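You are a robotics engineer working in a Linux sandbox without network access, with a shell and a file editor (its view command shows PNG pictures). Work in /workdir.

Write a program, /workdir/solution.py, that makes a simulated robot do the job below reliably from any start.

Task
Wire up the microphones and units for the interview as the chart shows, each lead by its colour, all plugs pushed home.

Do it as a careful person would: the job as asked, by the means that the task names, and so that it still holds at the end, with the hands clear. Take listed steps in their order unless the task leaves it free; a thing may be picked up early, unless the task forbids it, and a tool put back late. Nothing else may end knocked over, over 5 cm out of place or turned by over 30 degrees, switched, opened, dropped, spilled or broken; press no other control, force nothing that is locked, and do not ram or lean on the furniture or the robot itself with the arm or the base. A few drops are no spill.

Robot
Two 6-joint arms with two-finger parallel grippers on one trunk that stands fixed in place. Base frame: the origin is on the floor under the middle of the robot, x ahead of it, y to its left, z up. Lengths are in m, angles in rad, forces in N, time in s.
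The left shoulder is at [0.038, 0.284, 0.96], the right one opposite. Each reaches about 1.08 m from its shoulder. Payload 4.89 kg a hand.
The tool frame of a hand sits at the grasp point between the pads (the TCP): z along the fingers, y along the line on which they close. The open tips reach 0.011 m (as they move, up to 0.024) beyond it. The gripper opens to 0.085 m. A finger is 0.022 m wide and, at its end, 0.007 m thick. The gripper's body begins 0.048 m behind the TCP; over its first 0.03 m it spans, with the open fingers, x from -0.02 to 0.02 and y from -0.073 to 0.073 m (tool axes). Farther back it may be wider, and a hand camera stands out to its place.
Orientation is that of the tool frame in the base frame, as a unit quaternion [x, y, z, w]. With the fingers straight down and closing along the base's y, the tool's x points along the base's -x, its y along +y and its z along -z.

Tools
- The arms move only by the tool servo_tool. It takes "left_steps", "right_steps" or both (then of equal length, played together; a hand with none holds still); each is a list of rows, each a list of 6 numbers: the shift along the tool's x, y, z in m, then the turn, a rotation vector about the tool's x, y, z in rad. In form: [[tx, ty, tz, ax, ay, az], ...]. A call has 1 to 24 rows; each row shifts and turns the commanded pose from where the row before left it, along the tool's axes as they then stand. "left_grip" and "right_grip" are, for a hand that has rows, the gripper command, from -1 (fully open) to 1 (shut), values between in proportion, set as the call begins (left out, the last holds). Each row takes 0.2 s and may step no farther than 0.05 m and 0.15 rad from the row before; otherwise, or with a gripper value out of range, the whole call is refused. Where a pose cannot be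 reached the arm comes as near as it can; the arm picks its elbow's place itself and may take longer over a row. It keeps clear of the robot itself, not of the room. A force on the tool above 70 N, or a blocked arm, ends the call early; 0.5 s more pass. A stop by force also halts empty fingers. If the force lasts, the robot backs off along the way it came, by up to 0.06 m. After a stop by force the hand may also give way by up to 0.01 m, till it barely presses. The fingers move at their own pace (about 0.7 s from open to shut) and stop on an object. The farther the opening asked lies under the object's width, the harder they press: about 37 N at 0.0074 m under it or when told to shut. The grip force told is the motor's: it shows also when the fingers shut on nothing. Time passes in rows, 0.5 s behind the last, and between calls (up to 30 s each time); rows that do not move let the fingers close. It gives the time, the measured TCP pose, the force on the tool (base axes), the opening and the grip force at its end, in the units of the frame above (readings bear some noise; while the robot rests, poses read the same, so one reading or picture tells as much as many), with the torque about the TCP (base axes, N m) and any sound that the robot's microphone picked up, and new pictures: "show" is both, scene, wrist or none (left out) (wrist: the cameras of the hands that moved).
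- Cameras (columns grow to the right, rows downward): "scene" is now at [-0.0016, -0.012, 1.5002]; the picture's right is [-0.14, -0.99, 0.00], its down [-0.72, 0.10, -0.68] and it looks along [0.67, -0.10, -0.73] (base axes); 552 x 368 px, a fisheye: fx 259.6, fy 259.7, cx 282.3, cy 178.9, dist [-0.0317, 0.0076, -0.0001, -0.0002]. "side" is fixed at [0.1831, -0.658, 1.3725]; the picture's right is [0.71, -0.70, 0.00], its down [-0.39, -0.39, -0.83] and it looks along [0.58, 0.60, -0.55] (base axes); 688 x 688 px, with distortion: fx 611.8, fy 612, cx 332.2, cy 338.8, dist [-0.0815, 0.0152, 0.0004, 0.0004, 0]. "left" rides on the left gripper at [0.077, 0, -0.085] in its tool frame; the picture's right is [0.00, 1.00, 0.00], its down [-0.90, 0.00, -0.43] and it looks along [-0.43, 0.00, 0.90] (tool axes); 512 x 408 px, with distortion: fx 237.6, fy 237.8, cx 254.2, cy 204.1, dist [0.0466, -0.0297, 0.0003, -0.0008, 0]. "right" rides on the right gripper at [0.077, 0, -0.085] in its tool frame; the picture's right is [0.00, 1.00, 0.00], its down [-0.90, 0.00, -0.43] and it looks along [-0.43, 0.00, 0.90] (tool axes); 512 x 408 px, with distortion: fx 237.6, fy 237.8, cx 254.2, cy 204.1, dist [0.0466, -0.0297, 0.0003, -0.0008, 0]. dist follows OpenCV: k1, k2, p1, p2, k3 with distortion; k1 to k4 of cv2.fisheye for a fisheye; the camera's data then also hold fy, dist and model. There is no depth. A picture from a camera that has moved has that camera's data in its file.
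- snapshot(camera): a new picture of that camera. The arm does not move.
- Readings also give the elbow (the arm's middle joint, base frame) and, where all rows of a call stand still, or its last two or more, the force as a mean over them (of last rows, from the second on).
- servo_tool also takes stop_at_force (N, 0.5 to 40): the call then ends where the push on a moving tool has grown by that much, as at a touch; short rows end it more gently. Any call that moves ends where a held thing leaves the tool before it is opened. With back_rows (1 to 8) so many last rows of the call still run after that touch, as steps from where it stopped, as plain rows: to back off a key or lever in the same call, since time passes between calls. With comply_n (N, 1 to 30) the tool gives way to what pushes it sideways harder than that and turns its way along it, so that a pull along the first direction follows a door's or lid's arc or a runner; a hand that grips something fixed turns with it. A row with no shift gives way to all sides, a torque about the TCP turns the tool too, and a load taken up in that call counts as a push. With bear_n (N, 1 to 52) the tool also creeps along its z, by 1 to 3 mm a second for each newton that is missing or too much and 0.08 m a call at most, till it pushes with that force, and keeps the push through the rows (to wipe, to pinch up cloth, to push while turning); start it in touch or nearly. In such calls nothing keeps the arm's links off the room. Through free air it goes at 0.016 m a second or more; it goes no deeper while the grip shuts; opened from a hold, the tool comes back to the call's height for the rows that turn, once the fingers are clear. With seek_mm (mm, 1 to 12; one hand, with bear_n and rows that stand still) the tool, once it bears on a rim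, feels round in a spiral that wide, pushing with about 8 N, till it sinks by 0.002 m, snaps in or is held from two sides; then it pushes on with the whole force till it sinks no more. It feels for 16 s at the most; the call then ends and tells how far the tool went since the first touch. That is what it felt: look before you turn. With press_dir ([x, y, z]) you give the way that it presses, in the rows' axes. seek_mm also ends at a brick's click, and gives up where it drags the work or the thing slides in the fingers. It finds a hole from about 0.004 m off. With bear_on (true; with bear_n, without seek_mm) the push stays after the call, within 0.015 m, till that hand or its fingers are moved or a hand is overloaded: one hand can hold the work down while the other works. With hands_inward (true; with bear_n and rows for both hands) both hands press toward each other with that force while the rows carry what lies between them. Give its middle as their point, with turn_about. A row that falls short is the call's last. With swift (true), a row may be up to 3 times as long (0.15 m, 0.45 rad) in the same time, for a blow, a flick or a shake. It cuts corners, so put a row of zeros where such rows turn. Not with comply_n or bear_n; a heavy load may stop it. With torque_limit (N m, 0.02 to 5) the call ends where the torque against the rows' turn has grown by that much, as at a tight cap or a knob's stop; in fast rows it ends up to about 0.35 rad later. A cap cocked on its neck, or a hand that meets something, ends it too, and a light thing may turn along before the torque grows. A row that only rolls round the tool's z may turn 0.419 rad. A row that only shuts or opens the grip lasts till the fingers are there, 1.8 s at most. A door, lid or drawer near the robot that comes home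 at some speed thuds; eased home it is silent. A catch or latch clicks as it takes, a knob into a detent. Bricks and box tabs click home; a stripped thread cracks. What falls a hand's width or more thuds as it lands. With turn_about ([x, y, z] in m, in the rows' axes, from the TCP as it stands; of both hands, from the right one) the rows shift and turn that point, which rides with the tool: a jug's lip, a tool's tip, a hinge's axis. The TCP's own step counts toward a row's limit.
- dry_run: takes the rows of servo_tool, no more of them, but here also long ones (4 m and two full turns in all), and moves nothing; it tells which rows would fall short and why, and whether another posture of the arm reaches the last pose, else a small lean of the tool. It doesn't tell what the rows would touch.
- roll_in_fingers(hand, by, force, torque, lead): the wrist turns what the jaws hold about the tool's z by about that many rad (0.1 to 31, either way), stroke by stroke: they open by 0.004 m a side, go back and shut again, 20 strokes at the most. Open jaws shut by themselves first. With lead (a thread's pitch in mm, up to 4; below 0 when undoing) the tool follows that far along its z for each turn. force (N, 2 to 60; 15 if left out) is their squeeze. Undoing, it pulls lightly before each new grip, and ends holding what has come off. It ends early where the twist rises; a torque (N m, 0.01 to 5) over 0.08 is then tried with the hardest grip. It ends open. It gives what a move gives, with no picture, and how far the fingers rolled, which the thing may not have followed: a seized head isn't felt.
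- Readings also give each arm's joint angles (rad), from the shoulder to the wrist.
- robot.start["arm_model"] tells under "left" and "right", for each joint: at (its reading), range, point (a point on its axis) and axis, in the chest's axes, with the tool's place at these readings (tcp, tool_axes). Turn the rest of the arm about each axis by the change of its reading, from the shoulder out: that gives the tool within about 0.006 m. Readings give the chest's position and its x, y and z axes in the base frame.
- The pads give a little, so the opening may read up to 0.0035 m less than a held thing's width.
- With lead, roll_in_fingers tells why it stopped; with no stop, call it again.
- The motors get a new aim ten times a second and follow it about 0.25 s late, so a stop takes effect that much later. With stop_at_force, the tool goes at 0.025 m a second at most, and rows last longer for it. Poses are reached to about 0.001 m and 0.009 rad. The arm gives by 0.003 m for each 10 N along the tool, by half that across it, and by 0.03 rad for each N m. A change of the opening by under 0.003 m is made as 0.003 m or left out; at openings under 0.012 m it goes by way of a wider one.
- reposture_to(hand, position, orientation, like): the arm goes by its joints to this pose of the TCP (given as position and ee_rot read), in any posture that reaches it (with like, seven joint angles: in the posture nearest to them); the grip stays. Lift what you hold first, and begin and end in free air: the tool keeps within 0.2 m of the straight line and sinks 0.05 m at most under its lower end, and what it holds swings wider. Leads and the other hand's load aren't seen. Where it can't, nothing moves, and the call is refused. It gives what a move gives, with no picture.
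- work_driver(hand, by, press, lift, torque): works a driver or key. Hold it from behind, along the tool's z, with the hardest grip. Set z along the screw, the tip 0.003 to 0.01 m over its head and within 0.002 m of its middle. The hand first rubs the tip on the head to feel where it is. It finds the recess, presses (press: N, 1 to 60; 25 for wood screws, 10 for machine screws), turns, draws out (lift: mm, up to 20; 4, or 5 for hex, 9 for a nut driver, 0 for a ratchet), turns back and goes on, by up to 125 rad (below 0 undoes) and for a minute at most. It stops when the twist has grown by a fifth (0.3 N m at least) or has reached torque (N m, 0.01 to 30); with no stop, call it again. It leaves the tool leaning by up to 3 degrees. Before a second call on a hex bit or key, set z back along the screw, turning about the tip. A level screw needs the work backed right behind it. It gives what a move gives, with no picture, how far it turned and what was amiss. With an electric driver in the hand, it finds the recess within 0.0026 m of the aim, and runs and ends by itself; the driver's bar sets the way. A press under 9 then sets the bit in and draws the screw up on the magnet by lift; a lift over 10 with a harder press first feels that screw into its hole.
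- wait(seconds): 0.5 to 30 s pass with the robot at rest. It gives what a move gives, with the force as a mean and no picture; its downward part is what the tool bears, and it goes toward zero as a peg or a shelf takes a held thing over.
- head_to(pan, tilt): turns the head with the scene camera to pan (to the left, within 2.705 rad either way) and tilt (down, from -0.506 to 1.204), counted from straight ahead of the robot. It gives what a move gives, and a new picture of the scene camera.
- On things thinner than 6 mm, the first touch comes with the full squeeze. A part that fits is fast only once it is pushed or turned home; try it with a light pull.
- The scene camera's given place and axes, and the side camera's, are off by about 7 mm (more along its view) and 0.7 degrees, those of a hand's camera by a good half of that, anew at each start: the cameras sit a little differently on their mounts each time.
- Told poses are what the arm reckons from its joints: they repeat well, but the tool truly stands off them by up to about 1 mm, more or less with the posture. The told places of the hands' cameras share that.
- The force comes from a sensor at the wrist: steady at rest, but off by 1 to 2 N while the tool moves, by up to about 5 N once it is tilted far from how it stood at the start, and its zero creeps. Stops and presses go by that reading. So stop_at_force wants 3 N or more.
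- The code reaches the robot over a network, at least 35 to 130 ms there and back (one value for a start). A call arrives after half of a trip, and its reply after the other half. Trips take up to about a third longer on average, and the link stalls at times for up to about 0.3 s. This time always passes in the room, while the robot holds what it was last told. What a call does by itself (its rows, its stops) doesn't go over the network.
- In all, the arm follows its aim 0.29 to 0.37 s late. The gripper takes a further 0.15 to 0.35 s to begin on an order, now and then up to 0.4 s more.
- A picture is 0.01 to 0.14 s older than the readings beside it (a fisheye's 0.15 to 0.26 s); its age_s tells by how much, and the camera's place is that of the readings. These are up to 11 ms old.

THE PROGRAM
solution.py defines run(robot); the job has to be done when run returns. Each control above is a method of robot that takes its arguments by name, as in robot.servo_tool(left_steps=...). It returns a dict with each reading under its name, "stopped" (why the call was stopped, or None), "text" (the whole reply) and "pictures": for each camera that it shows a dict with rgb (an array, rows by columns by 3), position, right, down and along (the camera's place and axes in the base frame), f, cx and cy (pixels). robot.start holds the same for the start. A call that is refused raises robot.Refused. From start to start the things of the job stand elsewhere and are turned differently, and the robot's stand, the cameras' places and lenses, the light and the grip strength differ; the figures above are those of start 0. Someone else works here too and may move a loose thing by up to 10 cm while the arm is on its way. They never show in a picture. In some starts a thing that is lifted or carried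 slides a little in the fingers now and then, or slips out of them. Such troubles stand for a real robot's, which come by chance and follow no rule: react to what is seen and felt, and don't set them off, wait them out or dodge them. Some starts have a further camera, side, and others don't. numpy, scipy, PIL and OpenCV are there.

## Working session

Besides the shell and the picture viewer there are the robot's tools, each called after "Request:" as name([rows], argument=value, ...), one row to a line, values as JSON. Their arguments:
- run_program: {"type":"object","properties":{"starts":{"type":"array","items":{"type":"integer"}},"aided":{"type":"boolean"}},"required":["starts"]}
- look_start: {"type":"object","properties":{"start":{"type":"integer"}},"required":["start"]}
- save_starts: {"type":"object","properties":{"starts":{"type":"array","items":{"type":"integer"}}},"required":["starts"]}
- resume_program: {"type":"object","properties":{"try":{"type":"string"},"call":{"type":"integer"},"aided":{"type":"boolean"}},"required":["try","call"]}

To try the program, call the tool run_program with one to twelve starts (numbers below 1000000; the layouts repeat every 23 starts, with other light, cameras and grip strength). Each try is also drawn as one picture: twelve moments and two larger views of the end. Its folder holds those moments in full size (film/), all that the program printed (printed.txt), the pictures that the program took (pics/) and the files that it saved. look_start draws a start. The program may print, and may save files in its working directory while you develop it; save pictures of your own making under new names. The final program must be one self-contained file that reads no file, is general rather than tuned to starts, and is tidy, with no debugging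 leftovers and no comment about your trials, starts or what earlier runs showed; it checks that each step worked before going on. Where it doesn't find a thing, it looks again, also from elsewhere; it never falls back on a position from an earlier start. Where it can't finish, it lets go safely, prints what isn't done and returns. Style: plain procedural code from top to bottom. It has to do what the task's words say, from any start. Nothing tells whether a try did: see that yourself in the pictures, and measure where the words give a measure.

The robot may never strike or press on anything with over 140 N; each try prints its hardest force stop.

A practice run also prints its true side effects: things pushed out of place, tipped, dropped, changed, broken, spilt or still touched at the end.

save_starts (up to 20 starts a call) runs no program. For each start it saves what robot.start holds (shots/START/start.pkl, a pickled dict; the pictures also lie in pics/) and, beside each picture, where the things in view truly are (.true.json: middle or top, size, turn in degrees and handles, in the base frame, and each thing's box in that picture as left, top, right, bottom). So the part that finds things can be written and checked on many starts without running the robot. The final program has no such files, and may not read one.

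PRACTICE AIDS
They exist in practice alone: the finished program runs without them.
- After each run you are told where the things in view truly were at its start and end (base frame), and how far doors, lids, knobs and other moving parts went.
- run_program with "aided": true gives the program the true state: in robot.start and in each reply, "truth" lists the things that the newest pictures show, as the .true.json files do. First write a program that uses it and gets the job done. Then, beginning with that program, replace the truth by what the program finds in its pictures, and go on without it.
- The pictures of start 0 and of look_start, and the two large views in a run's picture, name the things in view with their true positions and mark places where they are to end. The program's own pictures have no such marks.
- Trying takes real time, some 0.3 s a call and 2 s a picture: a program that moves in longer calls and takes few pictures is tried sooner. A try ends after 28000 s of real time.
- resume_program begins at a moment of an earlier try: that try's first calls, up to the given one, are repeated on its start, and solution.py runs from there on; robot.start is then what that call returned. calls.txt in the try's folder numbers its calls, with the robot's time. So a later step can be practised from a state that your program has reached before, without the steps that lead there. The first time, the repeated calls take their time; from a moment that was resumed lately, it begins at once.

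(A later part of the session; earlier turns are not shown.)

```bash
cd /workdir && ls -la . src dev runs | head -150 && wc -l src/*.py
```

```text
.:
total 124
drwxr-xr-x 10 agent agent  4096 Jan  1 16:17 .
drwxr-xr-x 22 root  root   4096 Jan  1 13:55 ..
drwxr-xr-x  2 agent agent  4096 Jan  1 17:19 dev
drwxr-xr-x  4 agent agent  4096 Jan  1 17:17 old
drwxr-xr-x  2 agent agent  4096 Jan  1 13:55 pics
drwxr-xr-x 38 agent agent  4096 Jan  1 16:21 runs
drwxr-xr-x 28 agent agent  4096 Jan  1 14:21 shots
-rw-r--r--  1 agent agent 75745 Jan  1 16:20 solution.py
drwxr-xr-x  2 agent agent  4096 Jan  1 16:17 src
drwxr-xr-x  3 agent agent  4096 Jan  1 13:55 start0
drwxr-xr-x  2 agent agent  4096 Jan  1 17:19 tmp

dev:
total 192
drwxr-xr-x  2 agent agent 4096 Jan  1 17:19 .
drwxr-xr-x 10 agent agent 4096 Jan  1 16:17 ..
-rw-r--r--  1 agent agent  632 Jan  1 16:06 a1.py
-rw-r--r--  1 agent agent 1755 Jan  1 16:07 a2.py
-rw-r--r--  1 agent agent 1160 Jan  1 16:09 a3.py
-rw-r--r--  1 agent agent  914 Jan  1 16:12 a4.py
-rw-r--r--  1 agent agent  564 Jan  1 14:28 ba0.py
-rw-r--r--  1 agent agent 2614 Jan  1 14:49 base.py
-rw-r--r--  1 agent agent  411 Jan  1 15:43 build.py
-rw-r--r--  1 agent agent 2186 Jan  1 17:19 c1.py
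-rw-r--r--  1 agent agent 3665 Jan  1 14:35 cam0.py
-rw-r--r--  1 agent agent 2312 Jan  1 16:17 dbg.py
-rw-r--r--  1 agent agent 1253 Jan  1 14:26 e1.py
-rw-r--r--  1 agent agent  945 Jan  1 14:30 e2.py
-rw-r--r--  1 agent agent 1902 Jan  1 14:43 e3.py
-rw-r--r--  1 agent agent 2387 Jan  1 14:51 e4.py
-rw-r--r--  1 agent agent 1813 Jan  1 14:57 e5.py
-rw-r--r--  1 agent agent 1674 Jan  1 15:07 e6.py
-rw-r--r--  1 agent agent 1032 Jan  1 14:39 g1.py
-rw-r--r--  1 agent agent 1359 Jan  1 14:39 g2.py
-rw-r--r--  1 agent agent  899 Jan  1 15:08 g3.py
-rw-r--r--  1 agent agent 2490 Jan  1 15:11 g4.py
-rw-r--r--  1 agent agent 1305 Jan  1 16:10 h0.py
-rw-r--r--  1 agent agent  962 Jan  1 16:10 h1.py
-rw-r--r--  1 agent agent 1717 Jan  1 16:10 h2.py
-rw-r--r--  1 agent agent 3082 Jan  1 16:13 h3.py
-rw-r--r--  1 agent agent 1745 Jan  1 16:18 k1.py
-rw-r--r--  1 agent agent  502 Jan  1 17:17 m1.py
-rw-r--r--  1 agent agent  525 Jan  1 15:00 mm.py
-rw-r--r--  1 agent agent  975 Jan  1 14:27 mont.py
-rw-r--r--  1 agent agent 2042 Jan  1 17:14 ns.py
-rw-r--r--  1 agent agent 3020 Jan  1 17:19 off.py
-rw-r--r--  1 agent agent  631 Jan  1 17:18 p1.py
-rw-r--r--  1 agent agent  807 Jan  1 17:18 p2.py
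-rw-r--r--  1 agent agent 1031 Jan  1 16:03 pv.py
-rw-r--r--  1 agent agent  574 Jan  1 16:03 rl.py
-rw-r--r--  1 agent agent  363 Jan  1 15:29 t1.py
-rw-r--r--  1 agent agent  973 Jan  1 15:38 t10.py
-rw-r--r--  1 agent agent  786 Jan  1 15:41 t11.py
-rw-r--r--  1 agent agent 1326 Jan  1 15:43 t12.py
-rw-r--r--  1 agent agent  849 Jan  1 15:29 t2.py
-rw-r--r--  1 agent agent  655 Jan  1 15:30 t3.py
-rw-r--r--  1 agent agent  878 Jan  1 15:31 t4.py
-rw-r--r--  1 agent agent  345 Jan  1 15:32 t5.py
-rw-r--r--  1 agent agent 1054 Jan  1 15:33 t6.py
-rw-r--r--  1 agent agent 1094 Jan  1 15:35 t7.py
-rw-r--r--  1 agent agent 1618 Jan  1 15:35 t8.py
-rw-r--r--  1 agent agent 1238 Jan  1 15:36 t9.py

runs:
total 152
drwxr-xr-x 38 agent agent 4096 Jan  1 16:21 .
drwxr-xr-x 10 agent agent 4096 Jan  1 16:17 ..
drwxr-xr-x  4 agent agent 4096 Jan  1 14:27 003_start0
drwxr-xr-x  4 agent agent 4096 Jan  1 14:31 004_start0
drwxr-xr-x  4 agent agent 4096 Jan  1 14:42 005_start0
drwxr-xr-x  4 agent agent 4096 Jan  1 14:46 006_start0
drwxr-xr-x  4 agent agent 4096 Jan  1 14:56 007_start0
drwxr-xr-x  4 agent agent 4096 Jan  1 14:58 008_start1
drwxr-xr-x  4 agent agent 4096 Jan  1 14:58 008_start10
drwxr-xr-x  4 agent agent 4096 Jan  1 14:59 008_start11
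drwxr-xr-x  4 agent agent 4096 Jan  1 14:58 008_start12
drwxr-xr-x  4 agent agent 4096 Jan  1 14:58 008_start14
drwxr-xr-x  4 agent agent 4096 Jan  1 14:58 008_start16
drwxr-xr-x  4 agent agent 4096 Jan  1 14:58 008_start17
drwxr-xr-x  4 agent agent 4096 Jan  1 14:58 008_start2
drwxr-xr-x  4 agent agent 4096 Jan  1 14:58 008_start20
drwxr-xr-x  4 agent agent 4096 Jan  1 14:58 008_start22
drwxr-xr-x  4 agent agent 4096 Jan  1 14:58 008_start4
drwxr-xr-x  4 agent agent 4096 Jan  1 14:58 008_start8
drwxr-xr-x  4 agent agent 4096 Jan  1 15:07 009_start0
drwxr-xr-x  4 agent agent 4096 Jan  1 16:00 010_start0
drwxr-xr-x  4 agent agent 4096 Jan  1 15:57 010_start2
drwxr-xr-x  4 agent agent 4096 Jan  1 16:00 010_start3
drwxr-xr-x  4 agent agent 4096 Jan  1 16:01 010_start5
drwxr-xr-x  4 agent agent 4096 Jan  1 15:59 010_start6
drwxr-xr-x  4 agent agent 4096 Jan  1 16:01 010_start7
drwxr-xr-x  4 agent agent 4096 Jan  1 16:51 011_start0
drwxr-xr-x  4 agent agent 4096 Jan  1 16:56 011_start1
drwxr-xr-x  4 agent agent 4096 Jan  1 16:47 011_start14
drwxr-xr-x  4 agent agent 4096 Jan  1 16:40 011_start16
drwxr-xr-x  4 agent agent 4096 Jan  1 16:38 011_start2
drwxr-xr-x  4 agent agent 4096 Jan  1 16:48 011_start20
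drwxr-xr-x  4 agent agent 4096 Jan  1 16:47 011_start22
drwxr-xr-x  4 agent agent 4096 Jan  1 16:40 011_start3
drwxr-xr-x  4 agent agent 4096 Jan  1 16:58 011_start5
drwxr-xr-x  4 agent agent 4096 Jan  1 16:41 011_start7
drwxr-xr-x  4 agent agent 4096 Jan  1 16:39 011_start8
drwxr-xr-x  4 agent agent 4096 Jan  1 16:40 011_start9

src:
total 96
drwxr-xr-x  2 agent agent  4096 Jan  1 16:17 .
drwxr-xr-x 10 agent agent  4096 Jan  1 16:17 ..
-rw-r--r--  1 agent agent  8807 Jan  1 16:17 s1_basics.py
-rw-r--r--  1 agent agent  4658 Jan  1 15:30 s2_camera.py
-rw-r--r--  1 agent agent  9022 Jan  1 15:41 s3_boxes.py
-rw-r--r--  1 agent agent 14231 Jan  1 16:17 s4_plugs.py
-rw-r--r--  1 agent agent 16183 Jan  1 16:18 s5_plan.py
-rw-r--r--  1 agent agent  6946 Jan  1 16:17 s6_look.py
-rw-r--r--  1 agent agent 13586 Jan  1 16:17 s7_job.py
  205 src/s1_basics.py
   95 src/s2_camera.py
  169 src/s3_boxes.py
  265 src/s4_plugs.py
  297 src/s5_plan.py
  133 src/s6_look.py
  282 src/s7_job.py
 1446 total
```

```bash
cd /workdir && cat src/s1_basics.py src/s2_camera.py
```

```text
"""Wire up the interview set: seven leads, fourteen plugs, one plug at a time."""
import cv2
import numpy as np
from scipy.optimize import least_squares
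from scipy.spatial.transform import Rotation

# The wiring chart: colour, kind of plug, working hand and the two sockets (box, label).
CHART = [
    ("red", "mic", "left", [("host", "OUT"), ("mixer", "MIC 1")]),
    ("yellow", "mic", "left", [("guest 1", "OUT"), ("mixer", "MIC 2")]),
    ("green", "mic", "left", [("guest 2", "OUT"), ("mixer", "MIC 3")]),
    ("blue", "jack", "right", [("amp", "IN"), ("mixer", "PHONES")]),
    ("white", "jack", "right", [("recorder", "IN"), ("mixer", "MAIN")]),
    ("orange", "jack", "right", [("link", "IN"), ("recorder", "OUT")]),
    ("purple", "jack", "right", [("mixer", "RETURN"), ("link", "RETURN")]),
]

# A plug is told by its shoulder (where barrel meets nose) and its direction (toward the tip).
# A stretch of cord that is to be pinched is told in the same way, as a very thin plug.
PLUGS = {
    "mic": {"radius": 0.0097, "barrel": 0.0338, "nose": 0.0148, "nose_radius": 0.0078},
    "jack": {"radius": 0.0069, "barrel": 0.0328, "nose": 0.0288, "nose_radius": 0.0028},
    "cord": {"radius": 0.00225, "barrel": 0.03, "nose": 0.01, "nose_radius": 0.00225},
}
RING, CONE = 0.007, 0.0117  # lengths of the metal ring at the barrel's front and of the black cone behind it
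MIDDLE = 0.020  # from the shoulder back to the middle of the coloured part
GRIP = 0.022  # from the shoulder back to where the pads bear
CORD_RADIUS = PLUGS["cord"]["radius"]

# Boxes in their own frame: x toward the back, y to the left, from the middle of the top.
BOX_HEIGHT = 0.044
MIXER_LABELS = ["MIC 1", "MIC 2", "MIC 3", "PHONES", "MAIN", "RETURN"]
MIXER_SOCKETS = {label: (0.0415, 0.110 - 0.044 * i) for i, label in enumerate(MIXER_LABELS)}
MIXER_KNOBS = [(x - 0.080, y) for x, y in MIXER_SOCKETS.values()]
FRONT, REAR = (-0.021, 0.0), (0.033, 0.0)
SOCKETS = {
    "mixer": MIXER_SOCKETS,
    "host": {"OUT": FRONT},
    "guest 1": {"OUT": FRONT},
    "guest 2": {"OUT": FRONT},
    "amp": {"IN": FRONT},
    "recorder": {"IN": FRONT, "OUT": REAR},
    "link": {"IN": FRONT, "RETURN": REAR},
}
MICROPHONES = ["host", "guest 1", "guest 2"]
UNITS = ["amp", "recorder", "link"]

SIDE = {"left": 1, "right": -1}
OTHER = {"left": "right", "right": "left"}
UP = np.array([0.0, 0.0, 1.0])
CAMERA_AT = np.array([0.077, 0.0, -0.085])
CAMERA_LOOKS = np.array([-0.43, 0.0, 0.903])
WIDE_OPEN = 0.085

# What is known during the job; run() fills it.
world = {}


# ---------------------------------------------------------------- geometry

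def unit(v):
    v = np.asarray(v, float)
    return v / np.maximum(np.linalg.norm(v, axis=-1, keepdims=True), 1e-9)


def turn(vector):
    return Rotation.from_rotvec(vector).as_matrix()


def angle_between(R0, R1):
    return float(np.arccos(np.clip((np.trace(R0.T @ R1) - 1) / 2, -1, 1)))


def wrap(angle):
    return (angle + np.pi) % (2 * np.pi) - np.pi


def heading(yaw, dip=0.0):
    """The unit vector that points along yaw and downward by dip."""
    return np.stack([np.cos(yaw) * np.cos(dip), np.sin(yaw) * np.cos(dip), -np.sin(dip) + 0 * yaw], -1)


def yaw_of(vector):
    return np.arctan2(vector[..., 1], vector[..., 0])


def tool(yaw=0.0, pitch=0.0):
    """Fingers down and camera toward the robot, then leant forward by pitch and turned by yaw."""
    return turn([0, 0, yaw]) @ turn([0, -pitch, 0]) @ np.diag([-1.0, 1.0, -1.0])


def half_size(box):
    return np.array([0.073, 0.132] if box == "mixer" else [0.054, 0.033])


def on_box(place, local, z):
    """The base-frame point of a spot on a box that stands at place = (x, y, yaw)."""
    x, y, yaw = place
    local = np.asarray(local, float)
    c, s = np.cos(yaw), np.sin(yaw)
    return np.stack([x + c * local[..., 0] - s * local[..., 1],
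                     y + s * local[..., 0] + c * local[..., 1],
                     np.full(local.shape[:-1], z)], -1)


def block(xs, ys, zs):
    return np.array([[x, y, z] for x in xs for y in ys for z in zs], float)


def gripper_pieces(gap):
    """The hand as convex pieces (their eight corners in the tool frame), fingers first."""
    g = gap / 2
    dz = np.sqrt(0.0575 ** 2 - (g - 0.0057) ** 2) - 0.0575
    finger = [
        block((-0.011, 0.011), (g, g + 0.007), (dz - 0.013, dz + 0.024)),
        block((-0.007, 0.007), (g + 0.007, g + 0.013), (dz - 0.020, dz + 0.017)),
        block((-0.0135, 0.0135), (g + 0.002, g + 0.032), (dz - 0.033, dz - 0.018)),
    ]
    for half, near, far in ((0.0135, (g + 0.026, dz - 0.027), (0.059, -0.075)),
                            (0.0195, (g + 0.0075, dz - 0.014), (0.0132, -0.0775))):
        finger.append(np.array([[x, y + w, z] for x in (-half, half) for w in (-0.007, 0.007)
                                for y, z in (near, far)]))
    camera = [(0.0625, -0.096), (0.090, -0.083), (0.072, -0.117), (0.100, -0.105)]
    return finger + [piece * [1, -1, 1] for piece in finger] + [
        block((-0.02, 0.02), (-0.043, 0.043), (-0.10, -0.048)),
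        block((-0.053, -0.032), (-0.019, 0.019), (-0.122, -0.083)),
        block((0.037, 0.07), (-0.018, 0.018), (-0.124, -0.108)),
        np.array([[x, y, z] for x, z in camera for y in (-0.018, 0.018)]),
    ]


def arm_joints(hand, p, R):
    """Joint angles for tool poses (arrays of them), the wrist's points, and which poses are reached."""
    if hand == "left":
        p, R = p * [1, -1, 1], R * np.outer([1, -1, 1], [1, -1, 1])
    z = R[..., 2]
    outer = p - 0.242 * z - [0.06, -0.42, 0.96]
    reach = np.maximum(np.hypot(outer[..., 0], outer[..., 1]), 0.135)
    q1 = np.arctan2(outer[..., 1], outer[..., 0]) - np.arcsin(0.134 / reach)
    radial = np.stack([np.cos(q1), np.sin(q1), 0 * q1], -1)
    normal = np.cross(UP, radial)
    q6 = np.arccos(np.clip((z * normal).sum(-1), -1, 1))
    phi = np.arctan2((z * radial).sum(-1), z[..., 2]) % (2 * np.pi) - np.pi / 2
    link = np.sin(phi)[..., None] * radial + np.cos(phi)[..., None] * UP
    inner = outer - 0.1 * link
    far, high = (inner * radial).sum(-1), inner[..., 2]
    cosine = (far ** 2 + high ** 2 - 0.425 ** 2 - 0.392 ** 2) / (2 * 0.425 * 0.392)
    q4 = np.arccos(np.clip(cosine, -1, 1))
    q2 = np.arctan2(far, high) - np.arctan2(0.392 * np.sin(q4), 0.425 + 0.392 * np.cos(q4))
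    q5 = q2 + q4 - phi + np.pi / 2
    q7 = np.arctan2((link * R[..., 1]).sum(-1), -(link * R[..., 0]).sum(-1))
    reached = (q4 > 0.3) & (q4 < 2.7) & (np.abs(q7) < 2.93) & (np.abs(q6 - np.pi / 2) < 1.2)
    wrist = np.stack([outer, inner, inner - 0.134 * normal], -2) + [0.06, -0.42, 0.96]
    if hand == "left":
        wrist = wrist * [1, -1, 1]
    return np.stack([q1, q2, q4, q5, q6, q7], -1), wrist, reached


# ---------------------------------------------------------------- motion

def measured_pose(hand):
    reading = world["reading"]
    return (np.array(reading[hand + "_position"], float),
            Rotation.from_quat(reading[hand + "_ee_rot"]).as_matrix())


def finger_gap(hand):
    return world["reading"][hand + "_finger_gap"]


def rows_between(start, end, step, twist):
    (p0, R0), (p1, R1) = start, end
    w = Rotation.from_matrix(R0.T @ R1).as_rotvec()
    n = int(max(1, np.ceil(np.linalg.norm(p1 - p0) / step), np.ceil(np.linalg.norm(w) / twist)))
    return [[float(v) for v in np.r_[(R0 @ turn(w * i / n)).T @ (p1 - p0), w] / n] for i in range(n)]


def move(hand, poses, gap=None, step=0.045, rest=0, picture=False):
    """Lead one hand through the poses; False if it was stopped or fell short. A snap that is heard is noted."""
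    rows, options = [], {}
    for pose in poses:
        rows += rows_between(world["aim"][hand], pose, step, 0.14)
        world["aim"][hand] = pose
    rows += [[0.0] * 6] * max(rest, 2 * picture, not rows)
    if gap is not None:
        options[hand + "_grip"] = float(np.clip(1 - 2 * gap / WIDE_OPEN, -1, 1))
    for first in range(0, len(rows), 24):
        options[hand + "_steps"] = rows[first:first + 24]
        if picture and first + 24 >= len(rows):
            options["show"] = "wrist"
        reply = world["reading"] = world["robot"].servo_tool(**options)
        world["snapped"] |= "snap" in reply["text"]
        astray = np.linalg.norm(measured_pose(hand)[0] - world["aim"][hand][0]) > 0.008 and "show" in options
        if reply["stopped"] or "short by" in reply["text"] or astray:
            note("FELL SHORT", astray, reply["text"].split("head pan")[1].split("\n")[1:])  # DEV
            world["aim"][hand] = measured_pose(hand)
            return False
    return True


def camera_pose(target, distance, yaw=0.0, pitch=0.0):
    """The tool pose whose camera looks at the target from that distance."""
    R = tool(yaw, pitch)
    return np.asarray(target, float) - R @ (CAMERA_AT + distance * CAMERA_LOOKS), R


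# ---------------------------------------------------------------- pictures

# Hue and its half width in degrees, and the saturation over which a pixel comes to count.
HUES = {"red": (-3, 18, 0.2, 0.55), "orange": (-54, 12, 0.25, 0.65), "yellow": (-85, 10, 0.3, 0.8),
        "green": (-152, 16, 0.2, 0.6), "blue": (128, 11, 0.4, 0.65), "purple": (69, 14, 0.25, 0.6),
        "teal": (157, 12, 0.25, 0.42), "slate": (128, 14, 0.15, 0.26)}


def make_view(hand, picture):
    """A hand camera's picture with its place, its lens and the pixels that the hand leaves free."""
    u, _, vt = np.linalg.svd(np.c_[picture["right"], picture["down"], picture["along"]])
    view = {"hand": hand, "rgb": picture["rgb"], "place": np.array(picture["position"], float),
            "axes": u @ vt, "dist": np.array(picture["dist"], float), "tool": measured_pose(hand),
            "focal": np.array([picture["f"], picture["fy"]]), "centre": np.array([picture["cx"], picture["cy"]])}
    p, R = view["tool"]
    free = np.ones(view["rgb"].shape[:2], np.uint8)
    for piece in gripper_pieces(finger_gap(hand))[:-3]:
        corners = project(view, p + piece @ R.T)
        cv2.fillConvexPoly(free, cv2.convexHull(np.round(corners).astype(np.int32)), 0)
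    margin = 5 if hand in world["mount"] else 25
    view["free"] = cv2.erode(free, np.ones((margin, margin), np.uint8), borderValue=0).astype(np.float32)
    return view


def camera(view, mount=None):
    """Where the camera truly is: its told place, corrected by the shift and turn of its mount."""
    if mount is None:
        mount = world["mount"].get(view["hand"], np.zeros(6))
    return view["place"] + view["axes"] @ mount[:3], view["axes"] @ turn(mount[3:])


def project(view, points, mount=None):
    place, axes = camera(view, mount)
    q = (np.asarray(points) - place) @ axes
    depth = np.maximum(q[..., 2], 1e-3)
    x, y = np.clip(q[..., 0] / depth, -1.6, 1.6), np.clip(q[..., 1] / depth, -1.6, 1.6)
    k1, k2, p1, p2, k3 = view["dist"][:5]
    r2 = np.minimum(x * x + y * y, 2.3)
    gain = 1 + r2 * (k1 + r2 * (k2 + r2 * k3))
    return np.stack([x * gain + 2 * p1 * x * y + p2 * (r2 + 2 * x * x),
                     y * gain + p1 * (r2 + 2 * y * y) + 2 * p2 * x * y], -1) * view["focal"] + view["centre"]


def sample(image, pixels):
    """The image's values at an array of pixels; zero outside."""
    flat = pixels.reshape(-1, pixels.shape[-2], 2).astype(np.float32)
    values = cv2.remap(image, flat[..., 0], flat[..., 1], cv2.INTER_LINEAR)
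    return values.reshape(pixels.shape[:-1] + image.shape[2:])


def level_grid(xs, ys, z, cell):
    """Points of a level plane, laid out as seen from the robot: far side on top, left side left."""
    x, y = np.meshgrid(np.arange(xs[1], xs[0], -cell), np.arange(ys[1], ys[0], -cell), indexing="ij")
    return np.stack([x, y, np.full(x.shape, z)], -1)


def learn_table_colour(view):
    pixels = project(view, level_grid((0.63, 0.80), (-0.5, 0.5), 0.74, 0.004))
    seen = sample(view["rgb"], pixels)[sample(view["free"], pixels) > 0.99].astype(float)
    bright = seen[:, 1] > np.percentile(seen[:, 1], 35)
    world["table colour"][view["hand"]] = np.median(seen[bright], axis=0)


def tones(view):
    """Per pixel and relative to the table, in logarithms: hue, saturation, brightest and darkest channel."""
    if "tones" not in view:
        rgb = cv2.GaussianBlur(view["rgb"].astype(np.float32), (0, 0), 0.6)
        log = np.log(rgb / world["table colour"][view["hand"]].astype(np.float32) + 0.04)
        red, blue = log[..., 0] - log[..., 1], log[..., 2] - log[..., 1]
        view["tones"] = {"hue": np.degrees(np.arctan2(blue, red)), "saturation": np.hypot(red, blue),
                         "blue": blue, "high": log.max(-1), "low": log.min(-1)}
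    return view["tones"]


def colour_map(view, colour):
    """How much each pixel looks like the colour, from 0 to 1."""
    if colour not in view:
        t = tones(view)
        if colour == "black":
            share = ramp(t["high"], -0.35, -0.85) * ramp(t["saturation"], 0.6, 0.4)
        elif colour == "white":
            share = (ramp(t["high"] + 3 * np.minimum(t["blue"], 0.15), 0.15, 0.6) * ramp(t["blue"], 0.0, 0.08)
                     * ramp(t["saturation"], 0.4, 0.3))
        else:
            hue, width, low, high = HUES[colour]
            off = np.abs((t["hue"] - hue + 180) % 360 - 180)
            share = ramp(off, width + 8, width) * ramp(t["saturation"], low, high) * ramp(t["high"], -1.7, -1.3)
        view[colour] = share.astype(np.float32)
    return view[colour]


def ramp(value, low, high):
    return np.clip((value - low) / (high - low), 0, 1)
```

```bash
cd /workdir && cat src/s3_boxes.py
```

```text
# ---------------------------------------------------------------- boxes, sockets and calibration

BOX_COLOURS = {"mixer": "slate", "recorder": "red", "link": "teal"}
LABEL_SIZES = {"IN": (0.007, 0.010), "OUT": (0.007, 0.021), "PHONES": (0.006, 0.033), "RETURN": (0.006, 0.033)}
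LABEL_AHEAD = 0.021


def socket_radius(box, label):
    return 0.0085 if box in MICROPHONES or label.startswith("MIC") else 0.0036


def top_height(hand):
    return world["top"].get(hand, 0.74 + BOX_HEIGHT)


def box_features(view):
    """Channels to match boxes on: dark body, bright fine print, and each box colour."""
    if "features" not in view:
        low = tones(view)["low"]
        plain = cv2.morphologyEx(low, cv2.MORPH_OPEN, np.ones((9, 9), np.uint8))
        body = ramp(plain, -0.3, -0.7)
        marks = ramp(low - plain, 0.1, 0.7) * ramp(plain, -0.3, -0.5) * ramp(tones(view)["saturation"], 0.6, 0.45)
        view["features"] = [body, marks] + [colour_map(view, colour) for colour in BOX_COLOURS.values()]
    return view["features"]


def box_patterns(box, cell):
    """What the box's top looks like from above: weights for its outline and inside, and its print."""
    hx, hy = half_size(box)
    x, y = level_grid((-hx - 0.008, hx + 0.008), (-hy - 0.008, hy + 0.008), 0, cell).transpose(2, 0, 1)[:2]
    inside = ((np.abs(x) < hx) & (np.abs(y) < hy)).astype(np.float32)
    around = (1 - inside) * (x > -hx)
    marks = np.zeros_like(inside)
    for label, (sx, sy) in SOCKETS[box].items():
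        high, wide = LABEL_SIZES.get(label, (0.007, 0.026))
        marks[(np.abs(x - sx + LABEL_AHEAD) < high / 2) & (np.abs(y - sy) < wide / 2)] = 1
        marks[np.abs(np.hypot(x - sx, y - sy) - socket_radius(box, label)) < 0.0007] = 0.5
    marks = cv2.GaussianBlur(marks, (0, 0), 0.001 / cell)
    core = inside * (np.abs(x) < hx - 0.004) * (np.abs(y) < hy - 0.004)
    marks = (marks - marks[core > 0].mean()) * core
    return inside / inside.sum(), (around / around.sum()).astype(np.float32), core, marks / np.linalg.norm(marks)


def box_candidates(views, box, centre, reach, yaws, count=1, cell=0.0015):
    """The best places (score, x, y, yaw) for a box within reach = (x, y) of the centre."""
    span = np.hypot(*half_size(box)) + 0.01 + np.asarray(reach)
    grid = level_grid((centre[0] - span[0], centre[0] + span[0]), (centre[1] - span[1], centre[1] + span[1]), 0, cell)
    total, seen = 0, 0
    for view in views:
        pixels = project(view, grid + top_height(view["hand"]) * UP)
        free = sample(view["free"], pixels)[..., None]
        total, seen = total + free * np.dstack([sample(f, pixels) for f in box_features(view)]), seen + free
    body, marks, *colours = (total / np.maximum(seen, 0.5)).transpose(2, 0, 1).astype(np.float32)
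    seen = np.minimum(seen[..., 0], 1)
    colours = dict(zip(BOX_COLOURS, colours))
    tint = colours.pop(box) if box in BOX_COLOURS else body - colours["recorder"] - colours["link"]
    marks = cv2.GaussianBlur(marks, (0, 0), 0.001 / cell)
    patterns = box_patterns(box, cell)
    rows, columns = patterns[0].shape
    size = int(np.hypot(rows, columns)) | 1
    scores = []
    for yaw in yaws:
        warp = cv2.getRotationMatrix2D((columns / 2, rows / 2), np.degrees(yaw), 1)
        warp[:, 2] += [size // 2 - columns / 2, size // 2 - rows / 2]
        inside, around, core, printed = (cv2.warpAffine(p, warp, (size, size)) for p in patterns)
        outline = cv2.filter2D(body, -1, inside) + cv2.filter2D(seen - body, -1, around)
        spread = cv2.filter2D(marks ** 2, -1, core) - cv2.filter2D(marks, -1, core) ** 2 / core.sum()
        fit = cv2.filter2D(marks, -1, printed) / np.sqrt(np.maximum(spread, 0) + 0.5)
        scores.append(0.25 * outline + 0.25 * cv2.filter2D(tint, -1, inside) + 0.5 * fit)
    best, which = np.max(scores, 0), np.argmax(scores, 0)
    best[(np.abs(grid[..., :2] - centre[:2]) > reach).any(-1)] = -1
    found = []
    for _ in range(count):
        i = np.unravel_index(best.argmax(), best.shape)
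        found.append((float(best[i]), grid[i][0], grid[i][1], yaws[which[i]]))
        best[np.linalg.norm(grid - grid[i], axis=-1) < 0.06] = -1
    return found


def peak(scores):
    """The place of an array's maximum, to a fraction of a cell; None if it lies on the border."""
    i, j = np.unravel_index(scores.argmax(), scores.shape)
    if not (0 < i < scores.shape[0] - 1 and 0 < j < scores.shape[1] - 1):
        return None
    lines = scores[i - 1:i + 2, j], scores[i, j - 1:j + 2]
    return np.array([i, j]) + [0.5 * (a - c) / min(a + c - 2 * b, -1e-9) for a, b, c in lines]


def match_print(views, mount, z):
    """Follow patches of the mixer's labels from view to view: their points and (point, view, pixel) rows."""
    cell, place = 0.0005, world["boxes"]["mixer"]
    local = level_grid((-0.015, 0.056), (-0.16, 0.16), 0, cell)[..., :2]
    plans, frees = [], []
    for view in views:
        pixels = project(view, on_box(place, local, z), mount)
        low = sample(tones(view)["low"], pixels)
        plans.append(cv2.GaussianBlur(low, (0, 0), 1.0) - cv2.GaussianBlur(low, (0, 0), 8))
        frees.append(cv2.blur(sample(view["free"], pixels), (29, 25)) > 0.99)
    points, rows, far = [], [], 26 if not mount.any() else 6
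    for x, y in MIXER_SOCKETS.values():
        for side in (-0.007, 0.007):
            i, j = np.round((local[0, 0] - [x - LABEL_AHEAD, y + side]) / cell).astype(int)
            first = next((k for k in range(len(views)) if frees[k][i, j]), None)
            matches = []
            for k, plan in enumerate(plans if first is not None else []):
                scores = cv2.matchTemplate(plan[i - 16 - far:i + 17 + far, j - 16 - far:j + 17 + far],
                                           plans[first][i - 16:i + 17, j - 16:j + 17], cv2.TM_CCOEFF_NORMED)
                at = peak(scores)
                if at is not None and scores.max() > 0.8 and frees[k][i + int(at[0]) - far, j + int(at[1]) - far]:
                    spot = on_box(place, local[i, j] - (at - far) * cell, z)
                    matches.append((len(points), k, *project(views[k], spot, mount)))
            if len(matches) >= 3:
                rows += matches
                points.append(on_box(place, local[i, j], z))
    return np.array(points), np.array(rows)


def calibrate(hand, views):
    """Find the camera's mount and the height of the box tops from views of the mixer's labels."""
    mount, z = np.zeros(6), top_height(hand)
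    for _ in range(3):
        points, rows = match_print(views, mount, z)
        if len(points) < 6 or len(rows) < 28:
            return False
        index, seen_in = rows[:, 0].astype(int), rows[:, 1].astype(int)

        def errors(v):
            spots = np.c_[v[7:].reshape(-1, 2), np.full(len(points), v[6])]
            off = [project(view, spots[index[seen_in == k]], v[:6]) - rows[seen_in == k, 2:]
                   for k, view in enumerate(views)]
            return np.r_[np.concatenate(off).ravel(), v[:3] * 20, v[3:6] * 10]

        fit = least_squares(errors, np.r_[mount, z, points[:, :2].ravel()], loss="soft_l1", f_scale=0.4, x_scale=0.001)
        mount, z = fit.x[:6], fit.x[6]
    note("calibration", hand, mount * 1000, z, len(points), len(rows), np.median(np.abs(fit.fun)))  # DEV
    if np.median(np.abs(fit.fun)) > 0.4:
        return False
    world["mount"][hand], world["top"][hand] = mount, z
    return True


def locate_socket(view, socket, reach=0.007):
    """The middle of a socket near where it is expected, by its round rim and its label: (point, clearness)."""
    box, label = socket
    cell, radius = 0.00025, socket_radius(box, label)
    place, (x, y), z = world["boxes"][box], SOCKETS[box][label], top_height(view["hand"])
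    half = int((radius + 0.003) / cell)
    span = reach + (half + 0.5) * cell
    grid = on_box(place, level_grid((x - span, x + span), (y - span, y + span), 0, cell)[..., :2], z)
    plan = sample(np.log(view["rgb"].astype(np.float32).mean(-1) + 15), project(view, grid))
    distance = np.hypot(*np.mgrid[-half:half + 1, -half:half + 1]) * cell - radius
    rim = np.exp(-(distance / 0.0006) ** 2 / 2)
    near = (np.abs(distance) < 0.0028).astype(np.float32)
    patterns = []
    for pattern in (near, near * np.tanh(distance / 0.0006), near * rim):
        for earlier in patterns:
            pattern = pattern - earlier * (pattern * earlier).sum()
        patterns.append((pattern / np.linalg.norm(pattern)).astype(np.float32))
    level, step, ridge = (cv2.matchTemplate(plan, pattern, cv2.TM_CCORR) for pattern in patterns)
    spread = np.maximum(cv2.matchTemplate(plan ** 2, near, cv2.TM_CCORR) - level ** 2, 1e-6)
    round_part = step ** 2 + np.maximum(ridge, 0) ** 2
    at = peak(round_part / np.sqrt(spread))
    if at is None:
        return None, 0.0
    i, j = np.round(at).astype(int)
    point = grid[0, 0] + (at[0] + half) * (grid[1, 0] - grid[0, 0]) + (at[1] + half) * (grid[0, 1] - grid[0, 0])
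    return point, float(round_part[i, j] / spread[i, j])
```

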